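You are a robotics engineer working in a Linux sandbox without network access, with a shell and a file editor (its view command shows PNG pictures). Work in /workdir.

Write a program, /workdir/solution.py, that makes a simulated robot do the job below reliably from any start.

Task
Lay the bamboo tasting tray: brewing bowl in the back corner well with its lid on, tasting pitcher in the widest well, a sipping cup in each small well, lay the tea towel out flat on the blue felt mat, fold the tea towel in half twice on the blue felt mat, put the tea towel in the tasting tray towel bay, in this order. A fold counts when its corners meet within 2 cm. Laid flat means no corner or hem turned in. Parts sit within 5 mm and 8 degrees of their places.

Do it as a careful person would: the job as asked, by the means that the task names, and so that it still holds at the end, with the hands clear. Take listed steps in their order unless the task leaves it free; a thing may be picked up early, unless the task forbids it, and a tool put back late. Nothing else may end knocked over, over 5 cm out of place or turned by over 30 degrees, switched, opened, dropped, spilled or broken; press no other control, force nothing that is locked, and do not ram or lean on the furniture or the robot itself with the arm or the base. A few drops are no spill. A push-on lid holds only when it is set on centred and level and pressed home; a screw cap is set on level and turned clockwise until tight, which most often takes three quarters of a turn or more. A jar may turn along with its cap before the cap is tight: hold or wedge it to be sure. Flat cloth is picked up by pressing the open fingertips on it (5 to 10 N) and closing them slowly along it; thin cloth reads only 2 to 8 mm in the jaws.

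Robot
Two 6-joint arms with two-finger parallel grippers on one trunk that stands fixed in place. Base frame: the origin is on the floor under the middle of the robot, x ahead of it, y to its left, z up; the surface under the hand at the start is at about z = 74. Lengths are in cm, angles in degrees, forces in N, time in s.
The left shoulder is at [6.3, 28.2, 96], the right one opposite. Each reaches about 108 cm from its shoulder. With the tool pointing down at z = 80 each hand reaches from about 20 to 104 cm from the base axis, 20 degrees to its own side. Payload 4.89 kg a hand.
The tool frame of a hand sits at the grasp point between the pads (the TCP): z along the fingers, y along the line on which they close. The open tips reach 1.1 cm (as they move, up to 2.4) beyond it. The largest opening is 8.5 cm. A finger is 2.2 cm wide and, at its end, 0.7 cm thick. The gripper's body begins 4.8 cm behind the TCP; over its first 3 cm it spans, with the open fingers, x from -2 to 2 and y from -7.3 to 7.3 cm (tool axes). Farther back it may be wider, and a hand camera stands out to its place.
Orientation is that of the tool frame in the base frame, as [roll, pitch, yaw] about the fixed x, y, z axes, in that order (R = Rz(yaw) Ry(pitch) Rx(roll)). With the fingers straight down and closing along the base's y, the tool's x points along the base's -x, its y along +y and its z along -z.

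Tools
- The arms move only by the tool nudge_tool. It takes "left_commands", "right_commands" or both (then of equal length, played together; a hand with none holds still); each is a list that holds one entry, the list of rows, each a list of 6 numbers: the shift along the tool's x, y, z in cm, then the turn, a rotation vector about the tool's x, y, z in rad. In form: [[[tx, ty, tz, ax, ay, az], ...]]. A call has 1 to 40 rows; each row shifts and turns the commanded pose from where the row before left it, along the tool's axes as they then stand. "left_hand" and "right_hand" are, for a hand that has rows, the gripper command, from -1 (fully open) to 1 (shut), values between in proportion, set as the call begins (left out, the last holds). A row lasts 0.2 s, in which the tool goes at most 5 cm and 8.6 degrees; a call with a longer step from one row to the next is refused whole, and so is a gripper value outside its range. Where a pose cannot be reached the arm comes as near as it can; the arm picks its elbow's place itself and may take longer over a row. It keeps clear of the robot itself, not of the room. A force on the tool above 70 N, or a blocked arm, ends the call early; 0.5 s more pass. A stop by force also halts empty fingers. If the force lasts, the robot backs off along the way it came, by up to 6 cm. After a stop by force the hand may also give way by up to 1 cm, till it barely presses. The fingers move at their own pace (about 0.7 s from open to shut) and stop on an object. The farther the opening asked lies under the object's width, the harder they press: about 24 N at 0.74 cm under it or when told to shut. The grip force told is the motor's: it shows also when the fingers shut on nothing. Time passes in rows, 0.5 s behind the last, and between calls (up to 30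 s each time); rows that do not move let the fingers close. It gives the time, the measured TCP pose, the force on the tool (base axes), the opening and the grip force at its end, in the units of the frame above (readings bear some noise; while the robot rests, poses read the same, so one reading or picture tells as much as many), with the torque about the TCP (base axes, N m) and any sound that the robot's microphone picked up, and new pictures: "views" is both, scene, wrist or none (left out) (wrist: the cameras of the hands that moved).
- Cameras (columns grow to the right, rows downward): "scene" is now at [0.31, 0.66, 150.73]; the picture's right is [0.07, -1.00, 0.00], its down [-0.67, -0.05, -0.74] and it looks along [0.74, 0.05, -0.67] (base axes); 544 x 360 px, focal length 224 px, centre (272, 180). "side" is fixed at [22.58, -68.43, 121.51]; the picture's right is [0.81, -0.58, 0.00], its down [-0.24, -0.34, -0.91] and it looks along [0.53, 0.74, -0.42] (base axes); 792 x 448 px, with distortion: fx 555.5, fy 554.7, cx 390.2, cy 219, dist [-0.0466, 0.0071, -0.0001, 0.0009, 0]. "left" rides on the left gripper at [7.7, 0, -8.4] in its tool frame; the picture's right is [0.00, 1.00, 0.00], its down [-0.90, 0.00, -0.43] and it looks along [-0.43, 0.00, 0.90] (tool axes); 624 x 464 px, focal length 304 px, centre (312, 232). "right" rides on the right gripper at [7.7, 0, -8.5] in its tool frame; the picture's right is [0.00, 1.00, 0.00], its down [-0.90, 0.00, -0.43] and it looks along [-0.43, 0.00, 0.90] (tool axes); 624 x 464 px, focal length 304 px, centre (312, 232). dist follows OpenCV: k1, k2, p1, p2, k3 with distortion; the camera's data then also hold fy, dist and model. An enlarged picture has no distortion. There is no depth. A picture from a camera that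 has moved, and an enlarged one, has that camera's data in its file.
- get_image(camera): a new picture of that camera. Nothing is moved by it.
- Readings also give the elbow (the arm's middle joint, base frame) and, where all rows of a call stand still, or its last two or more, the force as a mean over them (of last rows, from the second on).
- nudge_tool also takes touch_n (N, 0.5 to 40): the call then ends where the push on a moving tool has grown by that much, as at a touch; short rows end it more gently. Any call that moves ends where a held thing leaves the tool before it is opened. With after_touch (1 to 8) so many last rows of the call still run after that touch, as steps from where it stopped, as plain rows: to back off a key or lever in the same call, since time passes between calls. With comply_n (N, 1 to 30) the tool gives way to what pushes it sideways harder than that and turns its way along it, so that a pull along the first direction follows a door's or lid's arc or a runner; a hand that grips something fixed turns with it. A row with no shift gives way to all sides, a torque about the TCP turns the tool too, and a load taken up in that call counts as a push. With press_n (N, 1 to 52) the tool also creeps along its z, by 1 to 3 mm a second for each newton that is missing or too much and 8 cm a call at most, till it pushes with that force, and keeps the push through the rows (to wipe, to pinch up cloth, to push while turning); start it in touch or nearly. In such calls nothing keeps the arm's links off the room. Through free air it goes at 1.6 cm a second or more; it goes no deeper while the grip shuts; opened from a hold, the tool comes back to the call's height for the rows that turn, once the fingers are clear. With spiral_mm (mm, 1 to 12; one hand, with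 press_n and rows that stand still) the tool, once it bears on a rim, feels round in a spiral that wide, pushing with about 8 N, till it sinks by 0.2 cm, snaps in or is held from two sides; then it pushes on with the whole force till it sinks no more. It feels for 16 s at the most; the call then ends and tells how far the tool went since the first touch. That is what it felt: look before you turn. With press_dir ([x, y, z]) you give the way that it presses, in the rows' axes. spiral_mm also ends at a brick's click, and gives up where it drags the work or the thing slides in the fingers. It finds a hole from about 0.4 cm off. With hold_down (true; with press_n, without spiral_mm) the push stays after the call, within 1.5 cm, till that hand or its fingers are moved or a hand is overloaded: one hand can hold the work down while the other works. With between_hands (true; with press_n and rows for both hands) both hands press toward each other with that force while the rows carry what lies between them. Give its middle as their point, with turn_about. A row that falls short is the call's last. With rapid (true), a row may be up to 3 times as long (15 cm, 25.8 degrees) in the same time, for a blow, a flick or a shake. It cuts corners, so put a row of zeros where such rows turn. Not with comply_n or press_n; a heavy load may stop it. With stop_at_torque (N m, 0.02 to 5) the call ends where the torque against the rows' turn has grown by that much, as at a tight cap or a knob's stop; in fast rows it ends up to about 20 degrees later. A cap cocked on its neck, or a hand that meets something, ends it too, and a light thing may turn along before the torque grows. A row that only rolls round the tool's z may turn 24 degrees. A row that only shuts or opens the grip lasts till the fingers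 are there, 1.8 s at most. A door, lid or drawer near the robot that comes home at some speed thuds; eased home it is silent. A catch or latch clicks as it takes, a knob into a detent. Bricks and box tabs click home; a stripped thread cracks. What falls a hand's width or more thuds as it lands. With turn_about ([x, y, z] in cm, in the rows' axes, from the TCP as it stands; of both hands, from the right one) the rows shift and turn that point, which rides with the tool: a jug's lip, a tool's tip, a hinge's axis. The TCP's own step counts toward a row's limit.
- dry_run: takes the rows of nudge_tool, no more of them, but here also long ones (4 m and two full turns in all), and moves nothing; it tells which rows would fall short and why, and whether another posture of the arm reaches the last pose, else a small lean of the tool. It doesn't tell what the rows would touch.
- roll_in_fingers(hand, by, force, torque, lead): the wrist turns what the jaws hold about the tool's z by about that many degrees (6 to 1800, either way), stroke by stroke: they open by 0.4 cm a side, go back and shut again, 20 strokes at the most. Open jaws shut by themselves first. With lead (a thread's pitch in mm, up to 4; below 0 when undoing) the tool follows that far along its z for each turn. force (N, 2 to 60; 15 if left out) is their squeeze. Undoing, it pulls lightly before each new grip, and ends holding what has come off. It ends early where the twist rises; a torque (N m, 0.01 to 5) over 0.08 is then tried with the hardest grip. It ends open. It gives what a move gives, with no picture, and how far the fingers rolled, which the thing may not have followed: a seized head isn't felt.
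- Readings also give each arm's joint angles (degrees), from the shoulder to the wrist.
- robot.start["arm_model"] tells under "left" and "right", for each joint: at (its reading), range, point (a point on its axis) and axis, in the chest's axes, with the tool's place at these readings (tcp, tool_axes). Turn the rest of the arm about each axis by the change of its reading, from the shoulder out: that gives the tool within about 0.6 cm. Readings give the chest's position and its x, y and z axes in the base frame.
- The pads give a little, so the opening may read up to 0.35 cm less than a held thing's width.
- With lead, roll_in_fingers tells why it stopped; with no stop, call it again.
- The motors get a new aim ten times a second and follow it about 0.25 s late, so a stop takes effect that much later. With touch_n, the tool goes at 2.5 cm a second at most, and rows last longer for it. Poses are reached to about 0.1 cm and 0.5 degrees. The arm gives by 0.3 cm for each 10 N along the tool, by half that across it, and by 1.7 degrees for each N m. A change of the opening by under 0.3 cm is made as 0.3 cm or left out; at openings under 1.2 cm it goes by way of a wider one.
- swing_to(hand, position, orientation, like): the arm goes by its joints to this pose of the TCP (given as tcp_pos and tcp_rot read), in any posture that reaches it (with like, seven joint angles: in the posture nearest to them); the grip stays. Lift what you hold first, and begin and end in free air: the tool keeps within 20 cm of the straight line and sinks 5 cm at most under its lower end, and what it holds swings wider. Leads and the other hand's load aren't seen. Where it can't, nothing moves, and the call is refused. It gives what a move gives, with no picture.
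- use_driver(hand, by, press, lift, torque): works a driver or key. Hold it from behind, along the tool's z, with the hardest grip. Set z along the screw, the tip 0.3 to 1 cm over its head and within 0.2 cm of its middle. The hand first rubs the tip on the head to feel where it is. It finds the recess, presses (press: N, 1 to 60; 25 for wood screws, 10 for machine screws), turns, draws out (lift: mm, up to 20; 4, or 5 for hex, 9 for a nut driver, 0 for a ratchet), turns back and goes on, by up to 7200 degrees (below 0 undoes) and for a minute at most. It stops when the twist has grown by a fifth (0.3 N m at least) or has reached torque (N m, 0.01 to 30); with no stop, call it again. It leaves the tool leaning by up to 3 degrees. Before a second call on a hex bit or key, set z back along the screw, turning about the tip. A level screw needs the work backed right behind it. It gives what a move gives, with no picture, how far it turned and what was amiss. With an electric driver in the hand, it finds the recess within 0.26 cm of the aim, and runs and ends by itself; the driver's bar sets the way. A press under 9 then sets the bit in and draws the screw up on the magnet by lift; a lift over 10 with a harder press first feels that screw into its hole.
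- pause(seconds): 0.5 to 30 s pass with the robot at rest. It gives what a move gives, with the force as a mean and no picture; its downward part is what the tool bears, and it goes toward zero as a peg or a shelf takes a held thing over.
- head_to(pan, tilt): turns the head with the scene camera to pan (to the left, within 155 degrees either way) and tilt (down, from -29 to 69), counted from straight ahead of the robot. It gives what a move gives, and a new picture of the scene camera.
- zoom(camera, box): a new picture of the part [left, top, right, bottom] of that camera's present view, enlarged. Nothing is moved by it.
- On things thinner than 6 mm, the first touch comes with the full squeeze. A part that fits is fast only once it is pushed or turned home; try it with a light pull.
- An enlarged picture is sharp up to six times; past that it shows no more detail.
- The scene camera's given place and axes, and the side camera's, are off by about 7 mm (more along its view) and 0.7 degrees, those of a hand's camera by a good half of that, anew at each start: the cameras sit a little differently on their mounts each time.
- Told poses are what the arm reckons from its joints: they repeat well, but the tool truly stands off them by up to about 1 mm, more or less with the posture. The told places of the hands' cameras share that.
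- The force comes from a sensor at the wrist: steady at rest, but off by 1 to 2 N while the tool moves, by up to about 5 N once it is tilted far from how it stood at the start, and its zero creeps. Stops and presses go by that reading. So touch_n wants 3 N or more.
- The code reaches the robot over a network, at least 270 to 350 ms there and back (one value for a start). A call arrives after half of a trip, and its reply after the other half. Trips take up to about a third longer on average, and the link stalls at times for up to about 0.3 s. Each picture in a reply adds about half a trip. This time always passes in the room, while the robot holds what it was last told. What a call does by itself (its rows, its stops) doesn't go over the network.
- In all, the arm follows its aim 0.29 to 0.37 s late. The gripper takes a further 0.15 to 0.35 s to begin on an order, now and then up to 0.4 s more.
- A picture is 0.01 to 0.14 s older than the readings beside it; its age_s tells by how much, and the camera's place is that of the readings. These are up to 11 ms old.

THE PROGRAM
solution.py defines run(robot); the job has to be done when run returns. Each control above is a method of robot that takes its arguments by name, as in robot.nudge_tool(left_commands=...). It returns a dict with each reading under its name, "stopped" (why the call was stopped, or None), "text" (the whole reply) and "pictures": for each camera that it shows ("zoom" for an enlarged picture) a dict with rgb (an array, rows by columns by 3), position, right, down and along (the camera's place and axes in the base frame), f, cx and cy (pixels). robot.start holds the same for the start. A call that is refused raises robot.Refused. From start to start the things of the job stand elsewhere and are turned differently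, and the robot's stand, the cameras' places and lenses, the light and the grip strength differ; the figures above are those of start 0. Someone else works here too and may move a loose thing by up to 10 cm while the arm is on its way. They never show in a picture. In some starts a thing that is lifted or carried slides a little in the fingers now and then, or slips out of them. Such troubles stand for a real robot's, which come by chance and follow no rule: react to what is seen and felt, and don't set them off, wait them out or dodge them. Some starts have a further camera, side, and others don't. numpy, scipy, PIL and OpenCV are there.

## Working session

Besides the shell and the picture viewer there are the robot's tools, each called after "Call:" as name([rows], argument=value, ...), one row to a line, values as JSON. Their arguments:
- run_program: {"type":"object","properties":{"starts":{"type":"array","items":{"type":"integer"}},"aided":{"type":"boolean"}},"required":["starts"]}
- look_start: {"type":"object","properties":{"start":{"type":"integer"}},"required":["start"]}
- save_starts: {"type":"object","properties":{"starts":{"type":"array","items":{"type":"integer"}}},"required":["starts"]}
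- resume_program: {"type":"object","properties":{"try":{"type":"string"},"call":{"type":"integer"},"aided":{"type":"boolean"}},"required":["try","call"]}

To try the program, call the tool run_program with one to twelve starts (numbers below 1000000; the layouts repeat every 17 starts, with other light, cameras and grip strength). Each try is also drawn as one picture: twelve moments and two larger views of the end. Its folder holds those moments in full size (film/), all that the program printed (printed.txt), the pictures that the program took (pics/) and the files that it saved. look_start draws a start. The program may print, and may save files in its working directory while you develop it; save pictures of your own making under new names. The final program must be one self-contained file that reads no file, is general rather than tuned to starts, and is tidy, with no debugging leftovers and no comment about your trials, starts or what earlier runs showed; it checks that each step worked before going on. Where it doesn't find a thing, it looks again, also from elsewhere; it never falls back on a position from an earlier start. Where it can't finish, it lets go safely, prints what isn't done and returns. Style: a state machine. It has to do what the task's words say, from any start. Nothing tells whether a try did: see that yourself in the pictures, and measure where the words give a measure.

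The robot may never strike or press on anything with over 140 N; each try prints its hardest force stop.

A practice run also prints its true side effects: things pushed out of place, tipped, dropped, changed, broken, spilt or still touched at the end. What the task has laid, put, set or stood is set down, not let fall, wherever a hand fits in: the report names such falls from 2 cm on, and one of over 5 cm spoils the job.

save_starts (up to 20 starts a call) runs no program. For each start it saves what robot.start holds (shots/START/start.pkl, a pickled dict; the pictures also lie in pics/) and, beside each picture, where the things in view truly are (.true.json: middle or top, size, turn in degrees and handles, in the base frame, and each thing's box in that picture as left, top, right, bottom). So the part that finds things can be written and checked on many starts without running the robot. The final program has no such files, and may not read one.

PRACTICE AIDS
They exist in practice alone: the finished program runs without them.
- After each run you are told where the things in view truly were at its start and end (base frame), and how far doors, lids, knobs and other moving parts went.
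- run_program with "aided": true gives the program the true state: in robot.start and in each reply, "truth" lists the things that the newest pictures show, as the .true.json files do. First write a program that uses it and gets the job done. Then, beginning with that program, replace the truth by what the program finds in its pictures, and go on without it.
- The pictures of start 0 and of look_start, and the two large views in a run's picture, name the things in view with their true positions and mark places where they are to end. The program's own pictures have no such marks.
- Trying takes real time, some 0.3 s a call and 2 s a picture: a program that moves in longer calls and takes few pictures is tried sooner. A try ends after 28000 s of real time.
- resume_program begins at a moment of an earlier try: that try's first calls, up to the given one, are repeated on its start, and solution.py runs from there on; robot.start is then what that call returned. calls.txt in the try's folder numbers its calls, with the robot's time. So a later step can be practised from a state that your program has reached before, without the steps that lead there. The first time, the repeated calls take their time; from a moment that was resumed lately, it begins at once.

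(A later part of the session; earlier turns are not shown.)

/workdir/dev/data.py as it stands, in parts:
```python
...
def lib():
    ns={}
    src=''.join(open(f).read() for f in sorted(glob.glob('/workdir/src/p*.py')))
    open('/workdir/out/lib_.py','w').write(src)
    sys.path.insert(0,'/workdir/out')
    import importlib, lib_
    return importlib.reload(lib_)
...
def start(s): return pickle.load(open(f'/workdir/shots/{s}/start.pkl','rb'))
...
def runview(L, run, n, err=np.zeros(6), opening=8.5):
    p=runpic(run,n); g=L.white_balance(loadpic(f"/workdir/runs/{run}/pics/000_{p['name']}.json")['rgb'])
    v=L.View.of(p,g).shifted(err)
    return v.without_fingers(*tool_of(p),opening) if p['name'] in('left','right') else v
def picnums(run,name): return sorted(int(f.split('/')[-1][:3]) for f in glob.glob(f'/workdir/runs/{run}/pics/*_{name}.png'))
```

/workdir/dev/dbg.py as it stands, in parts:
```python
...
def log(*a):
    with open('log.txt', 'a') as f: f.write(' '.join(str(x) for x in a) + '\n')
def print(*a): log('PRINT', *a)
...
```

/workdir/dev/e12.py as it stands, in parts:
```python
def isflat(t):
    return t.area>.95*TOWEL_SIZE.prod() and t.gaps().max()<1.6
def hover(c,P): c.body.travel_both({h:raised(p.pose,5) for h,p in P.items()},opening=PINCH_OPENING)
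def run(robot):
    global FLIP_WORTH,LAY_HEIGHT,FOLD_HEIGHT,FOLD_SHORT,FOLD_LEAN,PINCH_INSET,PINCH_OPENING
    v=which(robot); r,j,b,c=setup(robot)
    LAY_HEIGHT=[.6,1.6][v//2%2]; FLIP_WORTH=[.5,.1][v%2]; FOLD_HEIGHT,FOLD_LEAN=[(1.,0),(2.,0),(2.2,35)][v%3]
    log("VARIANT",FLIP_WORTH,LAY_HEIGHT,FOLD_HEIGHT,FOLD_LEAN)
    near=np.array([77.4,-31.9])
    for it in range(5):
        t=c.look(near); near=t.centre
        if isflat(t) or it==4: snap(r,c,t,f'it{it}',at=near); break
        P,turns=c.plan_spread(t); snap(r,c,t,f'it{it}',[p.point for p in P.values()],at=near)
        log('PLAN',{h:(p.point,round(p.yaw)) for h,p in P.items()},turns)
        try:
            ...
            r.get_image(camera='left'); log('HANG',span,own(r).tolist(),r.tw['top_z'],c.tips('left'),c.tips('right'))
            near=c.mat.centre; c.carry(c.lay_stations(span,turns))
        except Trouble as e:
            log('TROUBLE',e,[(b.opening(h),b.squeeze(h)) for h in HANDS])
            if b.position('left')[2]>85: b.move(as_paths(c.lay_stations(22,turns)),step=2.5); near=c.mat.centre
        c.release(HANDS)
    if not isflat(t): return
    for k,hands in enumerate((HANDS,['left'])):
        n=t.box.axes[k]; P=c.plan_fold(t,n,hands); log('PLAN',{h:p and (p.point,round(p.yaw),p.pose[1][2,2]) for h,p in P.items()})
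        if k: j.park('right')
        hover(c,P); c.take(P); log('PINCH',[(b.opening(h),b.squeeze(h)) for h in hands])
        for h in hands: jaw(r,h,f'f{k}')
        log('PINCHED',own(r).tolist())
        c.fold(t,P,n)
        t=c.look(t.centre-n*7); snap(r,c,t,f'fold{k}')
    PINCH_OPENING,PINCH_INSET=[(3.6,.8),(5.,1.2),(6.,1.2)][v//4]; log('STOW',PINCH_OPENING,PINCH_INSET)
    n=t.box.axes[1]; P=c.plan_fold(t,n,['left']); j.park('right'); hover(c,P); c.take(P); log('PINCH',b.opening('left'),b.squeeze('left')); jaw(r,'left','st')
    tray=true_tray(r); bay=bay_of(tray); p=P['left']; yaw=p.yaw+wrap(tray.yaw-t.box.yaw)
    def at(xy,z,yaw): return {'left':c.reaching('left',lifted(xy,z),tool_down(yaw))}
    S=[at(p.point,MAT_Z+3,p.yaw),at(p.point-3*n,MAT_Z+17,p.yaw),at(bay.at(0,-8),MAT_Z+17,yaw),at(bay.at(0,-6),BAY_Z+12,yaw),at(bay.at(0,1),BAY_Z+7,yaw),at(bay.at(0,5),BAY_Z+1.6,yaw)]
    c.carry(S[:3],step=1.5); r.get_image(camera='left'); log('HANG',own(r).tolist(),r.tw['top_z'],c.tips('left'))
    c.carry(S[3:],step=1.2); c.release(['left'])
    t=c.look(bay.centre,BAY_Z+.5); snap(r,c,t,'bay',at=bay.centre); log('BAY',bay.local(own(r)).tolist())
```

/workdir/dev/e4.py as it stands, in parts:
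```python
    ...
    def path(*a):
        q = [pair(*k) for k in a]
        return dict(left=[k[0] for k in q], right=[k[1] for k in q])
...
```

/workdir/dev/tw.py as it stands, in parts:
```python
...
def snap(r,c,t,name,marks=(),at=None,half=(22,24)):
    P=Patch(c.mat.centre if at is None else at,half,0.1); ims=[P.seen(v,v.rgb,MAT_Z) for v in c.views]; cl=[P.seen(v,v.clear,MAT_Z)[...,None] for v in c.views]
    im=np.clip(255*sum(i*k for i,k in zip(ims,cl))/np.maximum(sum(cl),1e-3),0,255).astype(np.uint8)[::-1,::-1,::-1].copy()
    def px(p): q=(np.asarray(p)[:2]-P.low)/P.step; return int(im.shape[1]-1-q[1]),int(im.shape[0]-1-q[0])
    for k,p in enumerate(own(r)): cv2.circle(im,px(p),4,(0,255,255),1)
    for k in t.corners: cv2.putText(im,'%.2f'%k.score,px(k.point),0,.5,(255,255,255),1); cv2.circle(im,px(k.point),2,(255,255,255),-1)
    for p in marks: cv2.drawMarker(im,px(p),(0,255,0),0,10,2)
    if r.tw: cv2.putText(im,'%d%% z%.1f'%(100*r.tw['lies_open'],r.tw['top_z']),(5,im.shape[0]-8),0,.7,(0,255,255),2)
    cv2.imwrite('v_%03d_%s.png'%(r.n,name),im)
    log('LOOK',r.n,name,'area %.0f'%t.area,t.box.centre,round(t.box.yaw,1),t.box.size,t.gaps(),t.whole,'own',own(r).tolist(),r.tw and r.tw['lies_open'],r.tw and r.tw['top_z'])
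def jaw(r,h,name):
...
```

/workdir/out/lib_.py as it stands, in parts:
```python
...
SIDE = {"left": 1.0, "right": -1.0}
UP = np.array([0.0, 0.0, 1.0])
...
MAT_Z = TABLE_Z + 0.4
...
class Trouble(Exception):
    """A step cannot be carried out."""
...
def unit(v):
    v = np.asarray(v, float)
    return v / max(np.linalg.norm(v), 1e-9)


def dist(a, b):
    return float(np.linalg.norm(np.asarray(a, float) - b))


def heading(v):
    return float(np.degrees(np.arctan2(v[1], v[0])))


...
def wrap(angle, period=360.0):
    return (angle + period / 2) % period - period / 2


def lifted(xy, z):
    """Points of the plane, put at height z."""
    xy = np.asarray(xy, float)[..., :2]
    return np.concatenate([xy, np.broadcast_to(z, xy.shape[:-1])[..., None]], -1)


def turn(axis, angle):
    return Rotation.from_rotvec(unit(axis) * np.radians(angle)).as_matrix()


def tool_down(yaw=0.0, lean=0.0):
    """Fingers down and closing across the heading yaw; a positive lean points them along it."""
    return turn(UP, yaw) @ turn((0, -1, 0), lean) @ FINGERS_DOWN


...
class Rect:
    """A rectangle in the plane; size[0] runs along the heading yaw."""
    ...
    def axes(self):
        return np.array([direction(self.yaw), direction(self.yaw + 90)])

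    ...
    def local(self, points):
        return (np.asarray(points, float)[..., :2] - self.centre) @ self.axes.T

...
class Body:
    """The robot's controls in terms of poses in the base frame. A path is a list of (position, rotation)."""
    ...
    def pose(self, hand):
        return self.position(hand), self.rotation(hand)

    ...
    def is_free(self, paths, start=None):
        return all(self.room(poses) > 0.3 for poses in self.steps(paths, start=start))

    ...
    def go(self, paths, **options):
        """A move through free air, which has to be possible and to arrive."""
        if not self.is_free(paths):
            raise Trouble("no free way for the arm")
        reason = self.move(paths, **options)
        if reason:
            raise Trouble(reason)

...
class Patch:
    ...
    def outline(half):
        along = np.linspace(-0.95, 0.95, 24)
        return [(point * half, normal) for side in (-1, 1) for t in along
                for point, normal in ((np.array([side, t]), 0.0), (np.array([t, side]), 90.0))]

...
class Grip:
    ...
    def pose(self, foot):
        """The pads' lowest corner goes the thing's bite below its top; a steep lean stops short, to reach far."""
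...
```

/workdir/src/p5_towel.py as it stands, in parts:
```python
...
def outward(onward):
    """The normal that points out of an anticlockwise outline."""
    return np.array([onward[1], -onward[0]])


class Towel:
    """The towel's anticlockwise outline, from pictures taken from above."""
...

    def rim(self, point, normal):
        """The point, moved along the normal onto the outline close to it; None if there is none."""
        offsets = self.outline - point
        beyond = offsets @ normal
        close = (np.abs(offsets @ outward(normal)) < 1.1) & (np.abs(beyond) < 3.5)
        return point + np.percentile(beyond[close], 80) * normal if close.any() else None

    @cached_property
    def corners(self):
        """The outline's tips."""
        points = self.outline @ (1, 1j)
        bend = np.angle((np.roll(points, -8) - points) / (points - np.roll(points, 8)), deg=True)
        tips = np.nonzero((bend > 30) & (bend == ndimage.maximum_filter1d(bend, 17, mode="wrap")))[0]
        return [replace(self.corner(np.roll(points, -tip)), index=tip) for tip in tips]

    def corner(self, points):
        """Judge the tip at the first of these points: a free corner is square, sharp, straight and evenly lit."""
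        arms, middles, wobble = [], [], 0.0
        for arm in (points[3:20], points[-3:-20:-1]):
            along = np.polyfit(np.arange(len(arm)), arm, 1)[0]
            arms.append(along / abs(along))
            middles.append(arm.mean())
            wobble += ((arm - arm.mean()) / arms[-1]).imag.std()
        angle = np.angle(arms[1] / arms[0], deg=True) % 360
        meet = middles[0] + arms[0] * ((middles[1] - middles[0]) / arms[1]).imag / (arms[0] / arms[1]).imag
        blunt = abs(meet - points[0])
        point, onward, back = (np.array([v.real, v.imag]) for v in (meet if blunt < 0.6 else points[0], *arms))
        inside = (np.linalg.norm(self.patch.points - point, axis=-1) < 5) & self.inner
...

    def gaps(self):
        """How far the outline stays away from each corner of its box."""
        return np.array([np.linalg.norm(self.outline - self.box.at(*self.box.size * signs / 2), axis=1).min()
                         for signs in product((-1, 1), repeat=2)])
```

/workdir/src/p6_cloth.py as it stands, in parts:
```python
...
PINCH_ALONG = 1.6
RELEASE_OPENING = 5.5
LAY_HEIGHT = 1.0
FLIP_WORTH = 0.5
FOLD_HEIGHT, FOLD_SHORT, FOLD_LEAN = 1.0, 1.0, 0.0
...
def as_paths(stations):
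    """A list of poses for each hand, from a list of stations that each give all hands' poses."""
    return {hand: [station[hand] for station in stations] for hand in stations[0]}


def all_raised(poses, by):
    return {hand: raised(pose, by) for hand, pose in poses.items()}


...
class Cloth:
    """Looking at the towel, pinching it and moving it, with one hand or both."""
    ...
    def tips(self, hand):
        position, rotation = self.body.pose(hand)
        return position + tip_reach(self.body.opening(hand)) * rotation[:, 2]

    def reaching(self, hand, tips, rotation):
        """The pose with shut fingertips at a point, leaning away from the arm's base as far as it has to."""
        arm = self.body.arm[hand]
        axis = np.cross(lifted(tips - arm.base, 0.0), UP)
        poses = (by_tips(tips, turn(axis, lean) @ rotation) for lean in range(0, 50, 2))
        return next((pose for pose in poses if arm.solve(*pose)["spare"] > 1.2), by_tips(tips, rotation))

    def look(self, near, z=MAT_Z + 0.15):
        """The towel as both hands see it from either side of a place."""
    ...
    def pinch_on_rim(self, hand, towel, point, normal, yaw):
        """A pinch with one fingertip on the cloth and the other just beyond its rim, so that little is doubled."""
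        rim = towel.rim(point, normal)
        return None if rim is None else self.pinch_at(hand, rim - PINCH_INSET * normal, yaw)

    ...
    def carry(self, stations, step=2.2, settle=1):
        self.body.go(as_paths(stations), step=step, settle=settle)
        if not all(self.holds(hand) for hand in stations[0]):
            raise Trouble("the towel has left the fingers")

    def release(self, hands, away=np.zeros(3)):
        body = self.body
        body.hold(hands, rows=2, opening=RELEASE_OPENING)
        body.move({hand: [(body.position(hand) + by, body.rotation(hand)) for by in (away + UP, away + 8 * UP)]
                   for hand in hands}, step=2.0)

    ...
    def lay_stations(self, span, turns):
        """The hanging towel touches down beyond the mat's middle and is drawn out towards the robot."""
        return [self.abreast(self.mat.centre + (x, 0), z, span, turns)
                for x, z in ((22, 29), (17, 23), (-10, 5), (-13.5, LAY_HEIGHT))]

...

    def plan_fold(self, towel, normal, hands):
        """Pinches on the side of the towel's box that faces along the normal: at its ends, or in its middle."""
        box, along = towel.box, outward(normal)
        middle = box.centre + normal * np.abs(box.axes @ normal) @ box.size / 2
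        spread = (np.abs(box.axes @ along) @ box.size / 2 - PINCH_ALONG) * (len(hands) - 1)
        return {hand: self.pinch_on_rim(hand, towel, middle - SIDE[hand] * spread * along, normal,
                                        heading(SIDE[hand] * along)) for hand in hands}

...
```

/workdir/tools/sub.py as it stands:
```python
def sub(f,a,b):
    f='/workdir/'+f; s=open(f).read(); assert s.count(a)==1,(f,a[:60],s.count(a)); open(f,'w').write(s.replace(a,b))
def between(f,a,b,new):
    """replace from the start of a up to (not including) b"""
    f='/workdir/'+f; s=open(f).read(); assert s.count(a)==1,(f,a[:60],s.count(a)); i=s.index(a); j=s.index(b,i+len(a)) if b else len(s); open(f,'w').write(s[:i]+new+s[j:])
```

View /workdir/out/m.png

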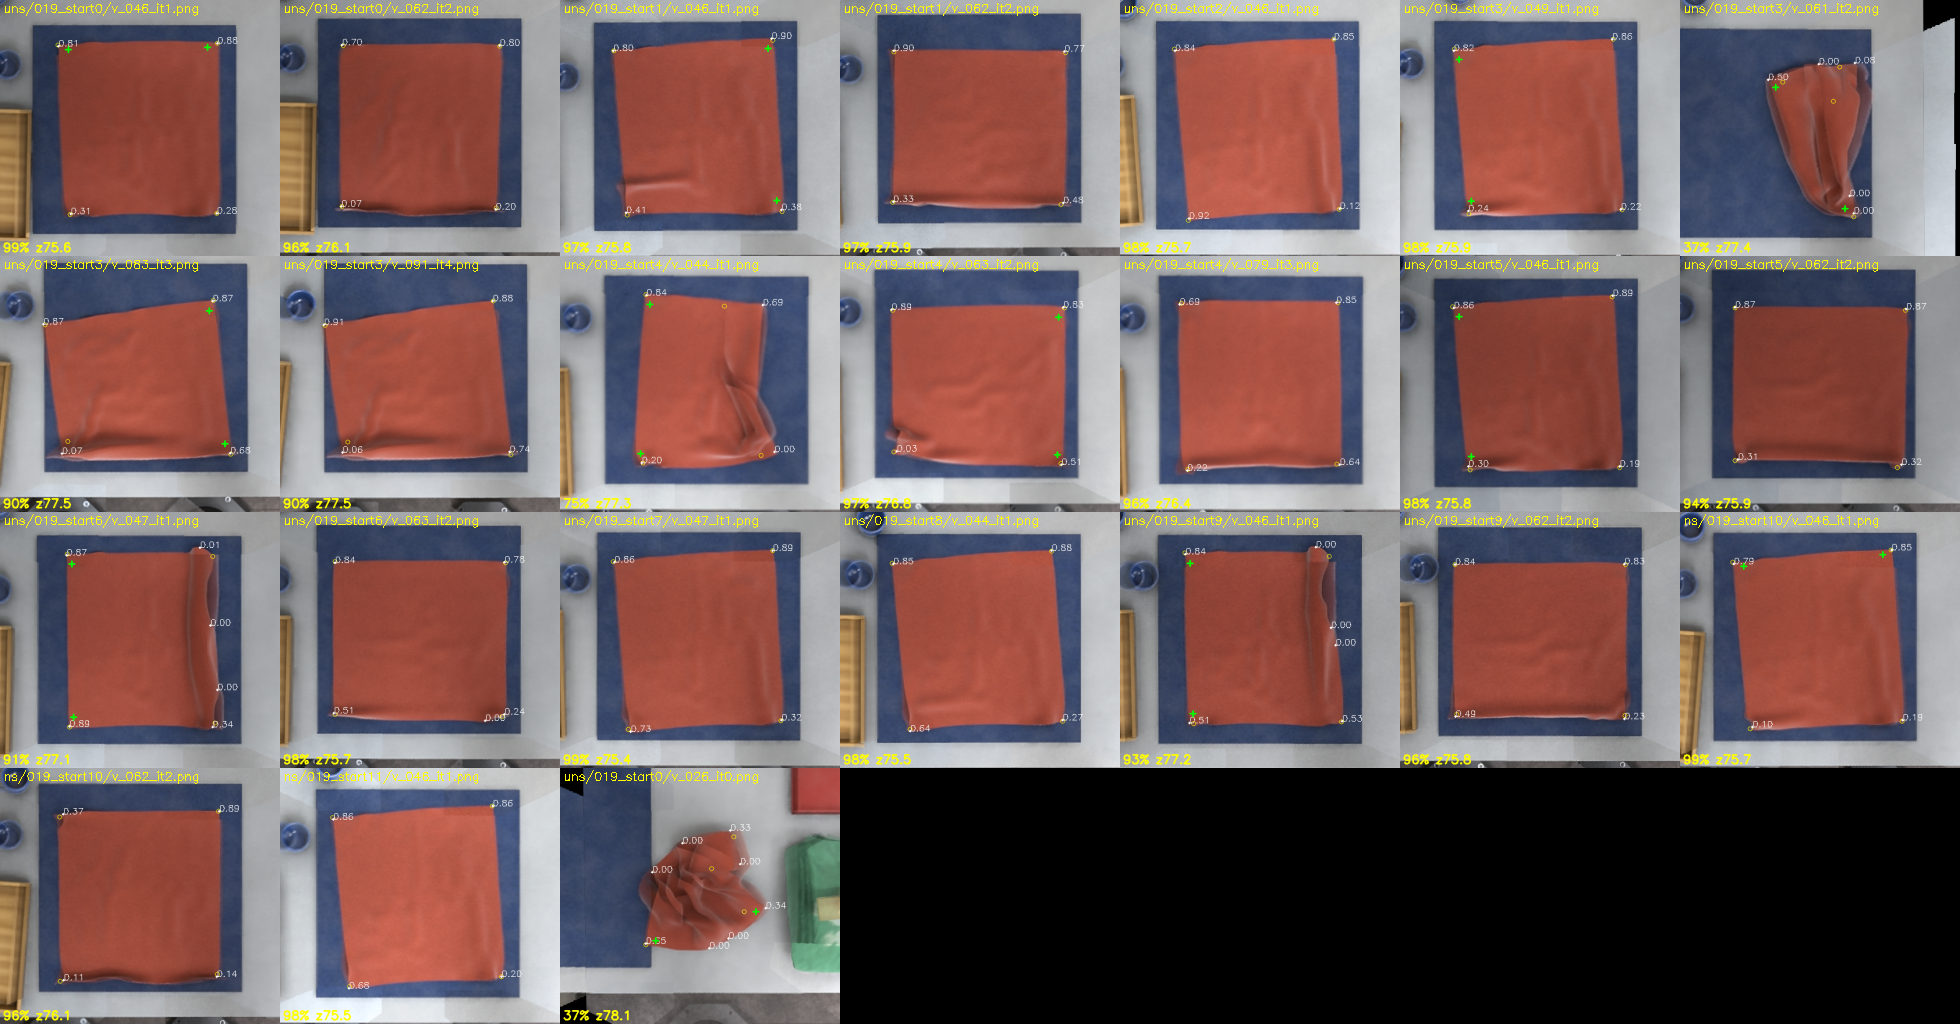

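```bash
cd /workdir
python - <<'E'
import sys; sys.path.insert(0,'tools')
from sub import sub, between
s=open('src/p5_towel.py').read()
i=s.index('    def gaps(self):')
s=s[:i]+'''    @cached_property
    def quad(self):
        """The outline's points that lie farthest into the corners of its box, anticlockwise from the far right."""
        return np.array([self.outline[np.argmax(self.box.local(self.outline) @ signs)]
                         for signs in ((1, -1), (1, 1), (-1, 1), (-1, -1))])

    @cached_property
    def sides(self):
        return np.linalg.norm(np.roll(self.quad, -1, 0) - self.quad, axis=1)

    def bluntness(self):
        return np.array([min(self.corners, key=lambda corner: dist(corner.point, point)).features[2] for point in self.quad])
'''
open('src/p5_towel.py','w').write(s)
s=open('src/p6_cloth.py').read()
i=s.index('    def plan_fold(')
s=s[:i]+'''    def plan_fold(self, towel, side, hands):
        """Pinches at the ends or in the middle of a side of the towel, and where on the opposite side they go."""
        first, second, third, fourth = np.roll(towel.quad, -side, 0)
        along, opposite = unit(second - first), unit(third - fourth)
        pinches, goals = {}, {}
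        for hand in hands:
            off = SIDE[hand] * (dist(first, second) / 2 - PINCH_ALONG) * (len(hands) - 1)
            yaw = heading(-SIDE[hand] * along)
            pinches[hand] = self.pinch_on_rim(hand, towel, (first + second) / 2 + off * along, outward(along), yaw)
            goals[hand] = ((third + fourth) / 2 + off * opposite, yaw + wrap(heading(opposite) - heading(along)))
        if None in pinches.values():
            raise Trouble("the towel's side is out of reach")
        return pinches, goals

    def on_arc(self, pinches, goals, share, z):
        """The hands at that share of the way from their pinches to their goals."""
        poses = {}
        for hand, pinch in pinches.items():
            point, yaw = goals[hand]
            lean = turn(np.cross(UP, lifted(point - pinch.point, 0.0)), share * FOLD_LEAN)
            poses[hand] = self.reaching(hand, lifted(pinch.point + share * (point - pinch.point), MAT_Z + z),
                                        lean @ tool_down(pinch.yaw + share * (yaw - pinch.yaw)))
        return poses

    def fold(self, towel, pinches, goals):
        """Carry the pinched side over, see where the opposite side now lies, and set it down on that."""
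        way = np.mean([goals[hand][0] - pinch.point for hand, pinch in pinches.items()], 0)
        length, ahead = np.linalg.norm(way), unit(way)
        arc = [(0.03, 0.09), (0.13, 0.22), (0.28, 0.32), (0.45, 0.34), (0.6, 0.28), (0.7, 0.2)]
        self.carry([self.on_arc(pinches, goals, share, z * length) for share, z in arc], step=1.5)
        self.views = [self.body.look(hand) for hand in pinches]
        below = Towel(self.views, towel.centre)
        for hand, (point, yaw) in goals.items():
            rim = below.rim(point - ahead, ahead)
            if rim is None:
                raise Trouble("the towel's lower layer has moved")
            log('RIM', hand, point, rim)
            goals[hand] = (rim - FOLD_SHORT * ahead, yaw)
        self.carry([self.on_arc(pinches, goals, 0.94, FOLD_HEIGHT + 1.5), self.on_arc(pinches, goals, 1.0, FOLD_HEIGHT)],
                   step=1.0)
        log('FOLDTIPS', {hand: self.tips(hand) for hand in pinches})
        self.release(list(pinches), lifted(1.5 * ahead, 0.0))
'''
s=s.replace('(-10, 5), (-13.5, LAY_HEIGHT)','(-10.5, 5), (-14.2, LAY_HEIGHT)').replace('LAY_HEIGHT = 1.0','LAY_HEIGHT = 1.4').replace('FLIP_WORTH = 0.5','FLIP_WORTH = 0.25')
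open('src/p6_cloth.py','w').write(s)
sub('dev/tw.py',"t.gaps(),","t.sides,t.bluntness(),")
s=open('dev/e12.py').read()
s=s.replace("t.gaps().max()<1.6","t.bluntness().max()<1.2").replace("LAY_HEIGHT=[.6,1.6][v//2%2]; FLIP_WORTH=[.5,.1][v%2]; ","")
s=s.replace("n=t.box.axes[k]; P=c.plan_fold(t,n,hands);","n=t.box.axes[k]; P,G=c.plan_fold(t,k,hands);").replace("c.fold(t,P,n)","c.fold(t,P,G)").replace("P=c.plan_fold(t,n,['left']);","P,G=c.plan_fold(t,1,['left']);")
open('dev/e12.py','w').write(s)
E
tools/exp.sh dev/tw.py dev/e12.py
cat > out/t2.py <<'E'
import sys,re,ast,time; sys.path.insert(0,'/workdir/dev')
from data import *
L=lib(); L.log=print; np.set_printoptions(precision=2,suppress=True)
class R: pass
for s in range(12):
    run=f'019_start{s}'; lg=open(f'/workdir/runs/{run}/log.txt').read()
    E={h:np.array(e) for h,e in ast.literal_eval(re.search(r'CAL (.*)',lg)[1]).items()}
    r=R(); r.start=start(s); b=L.Body(r); mat=L.Rect(np.array([81,-5.5]),0.,np.array([36.,35.])); b.walls=mat.centre+(L.TABLE_BACK,L.TABLE_LEFT)+L.WALL_GAP; c=L.Cloth(b,mat)
    rs=picnums(run,'right')[6:]
    for k,(bb,line) in enumerate(zip(rs,re.findall(r'LOOK.*',lg))):
        if k==0: continue
        V=[runview(L,run,bb-1,E['left']),runview(L,run,bb,E['right'])]
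        O=np.array(ast.literal_eval(re.search(r'own (\[\[.*\]\])',line)[1]))
        t=L.Towel(V,O.mean(0)[:2]); msg=''
        try:
            P,G=c.plan_fold(t,0,L.HANDS); ps={h:p.pose for h,p in P.items()}
            msg=[round(np.degrees(np.arccos(-p.pose[1][2,2]))) for p in P.values()], b.is_free(L.as_paths([ps]+[c.on_arc(P,G,x,5) for x in (.1,.5,1)]),start=L.all_raised(ps,5))
        except L.Trouble as e: msg=e
        print(s,k,line.split()[-2:],round(t.area),t.sides,t.bluntness(),np.linalg.norm(t.quad[:,None]-O[:,:2],axis=2).min(1),msg)
E
python out/t2.py
```

```text
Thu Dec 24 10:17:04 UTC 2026
0 1 ['0.99', '75.6'] 799 [26.94 28.91 24.86 28.98] [0.3  0.25 0.62 0.34] [0.31 0.39 0.06 0.32] ([26, 6], True)
0 2 ['0.96', '76.1'] 784 [26.49 27.56 26.24 27.96] [0.25 0.4  0.14 0.22] [0.26 0.25 0.09 0.23] ([20, 0], True)
1 1 ['0.97', '75.8'] 789 [26.92 27.76 26.14 29.2 ] [0.32 0.35 0.38 0.07] [0.21 0.35 0.46 0.39] ([14, 12], True)
1 2 ['0.97', '75.9'] 777 [28.95 25.62 28.75 25.58] [0.38 0.24 0.4  0.37] [0.31 0.33 0.43 0.43] ([6, 0], True)
2 1 ['0.98', '75.7'] 795 [26.95 29.06 25.63 28.76] [0.34 0.11 0.06 0.41] [0.36 0.34 0.34 0.35] ([12, 8], True)
3 1 ['0.98', '75.9'] 793 [26.94 27.79 25.75 28.91] [0.38 0.14 0.3  0.23] [0.46 0.27 0.55 0.35] ([12, 8], True)
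3 2 ['0.37', '77.4'] 264 [14.67 22.15  6.73 25.28] [0.51 0.49 4.3  3.8 ] [2.71 1.97 7.   0.65] ([22, 0], True)
3 3 ['0.9', '77.5'] 734 [28.97 22.57 28.63 26.05] [0.31 0.23 0.1  0.17] [0.43 0.13 2.51 0.4 ] ([0, 0], True)
3 4 ['0.9', '77.5'] 728 [28.74 22.33 28.59 25.98] [0.32 0.2  0.21 0.12] [0.46 0.08 2.24 0.52] ([0, 0], True)
4 1 ['0.75', '77.3'] 599 [19.81 28.78 22.87 25.57] [0.3  0.01 0.9  0.76] [6.34 0.13 0.47 2.11] the towel's side is out of reachTraceback (most recent call last):
  File "/workdir/out/t2.py", line 12, in <module>
    V=[runview(L,run,bb-1,E['left']),runview(L,run,bb,E['right'])]
       ~~~~~~~^^^^^^^^^^^^^^^^^^^^^^
  File "/workdir/dev/data.py", line 51, in runview
    p=runpic(run,n); g=L.white_balance(loadpic(f"/workdir/runs/{run}/pics/000_{p['name']}.json")['rgb'])
  File "/workdir/dev/data.py", line 39, in runpic
    f=[x for x in f if 'true' not in x][0] if isinstance(n,int) else None
      ~~~~~~~~~~~~~~~~~~~~~~~~~~~~~~~~~^^^
IndexError: list index out of range
```

```bash
cd /workdir; ls; wc -l src/*.py dev/*.py
```

```text
__pycache__
dev
out
pics
runs
shots
solution.py
src
start0
tools
   129 src/p0_geometry.py
   267 src/p1_robot.py
    54 src/p2_mat.py
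   243 src/p3_tray.py
   111 src/p4_serve.py
   110 src/p5_towel.py
   211 src/p6_cloth.py
   238 src/p8_job.py
   132 dev/base.py
    54 dev/data.py
    41 dev/dbg.py
    19 dev/e1.py
    75 dev/e10.py
    18 dev/e11.py
    40 dev/e12.py
    17 dev/e2.py
    34 dev/e3.py
    21 dev/e4.py
    23 dev/e5.py
    46 dev/e6.py
    22 dev/e7.py
    18 dev/e8.py
    19 dev/e9.py
    26 dev/tw.py
  1968 total
```

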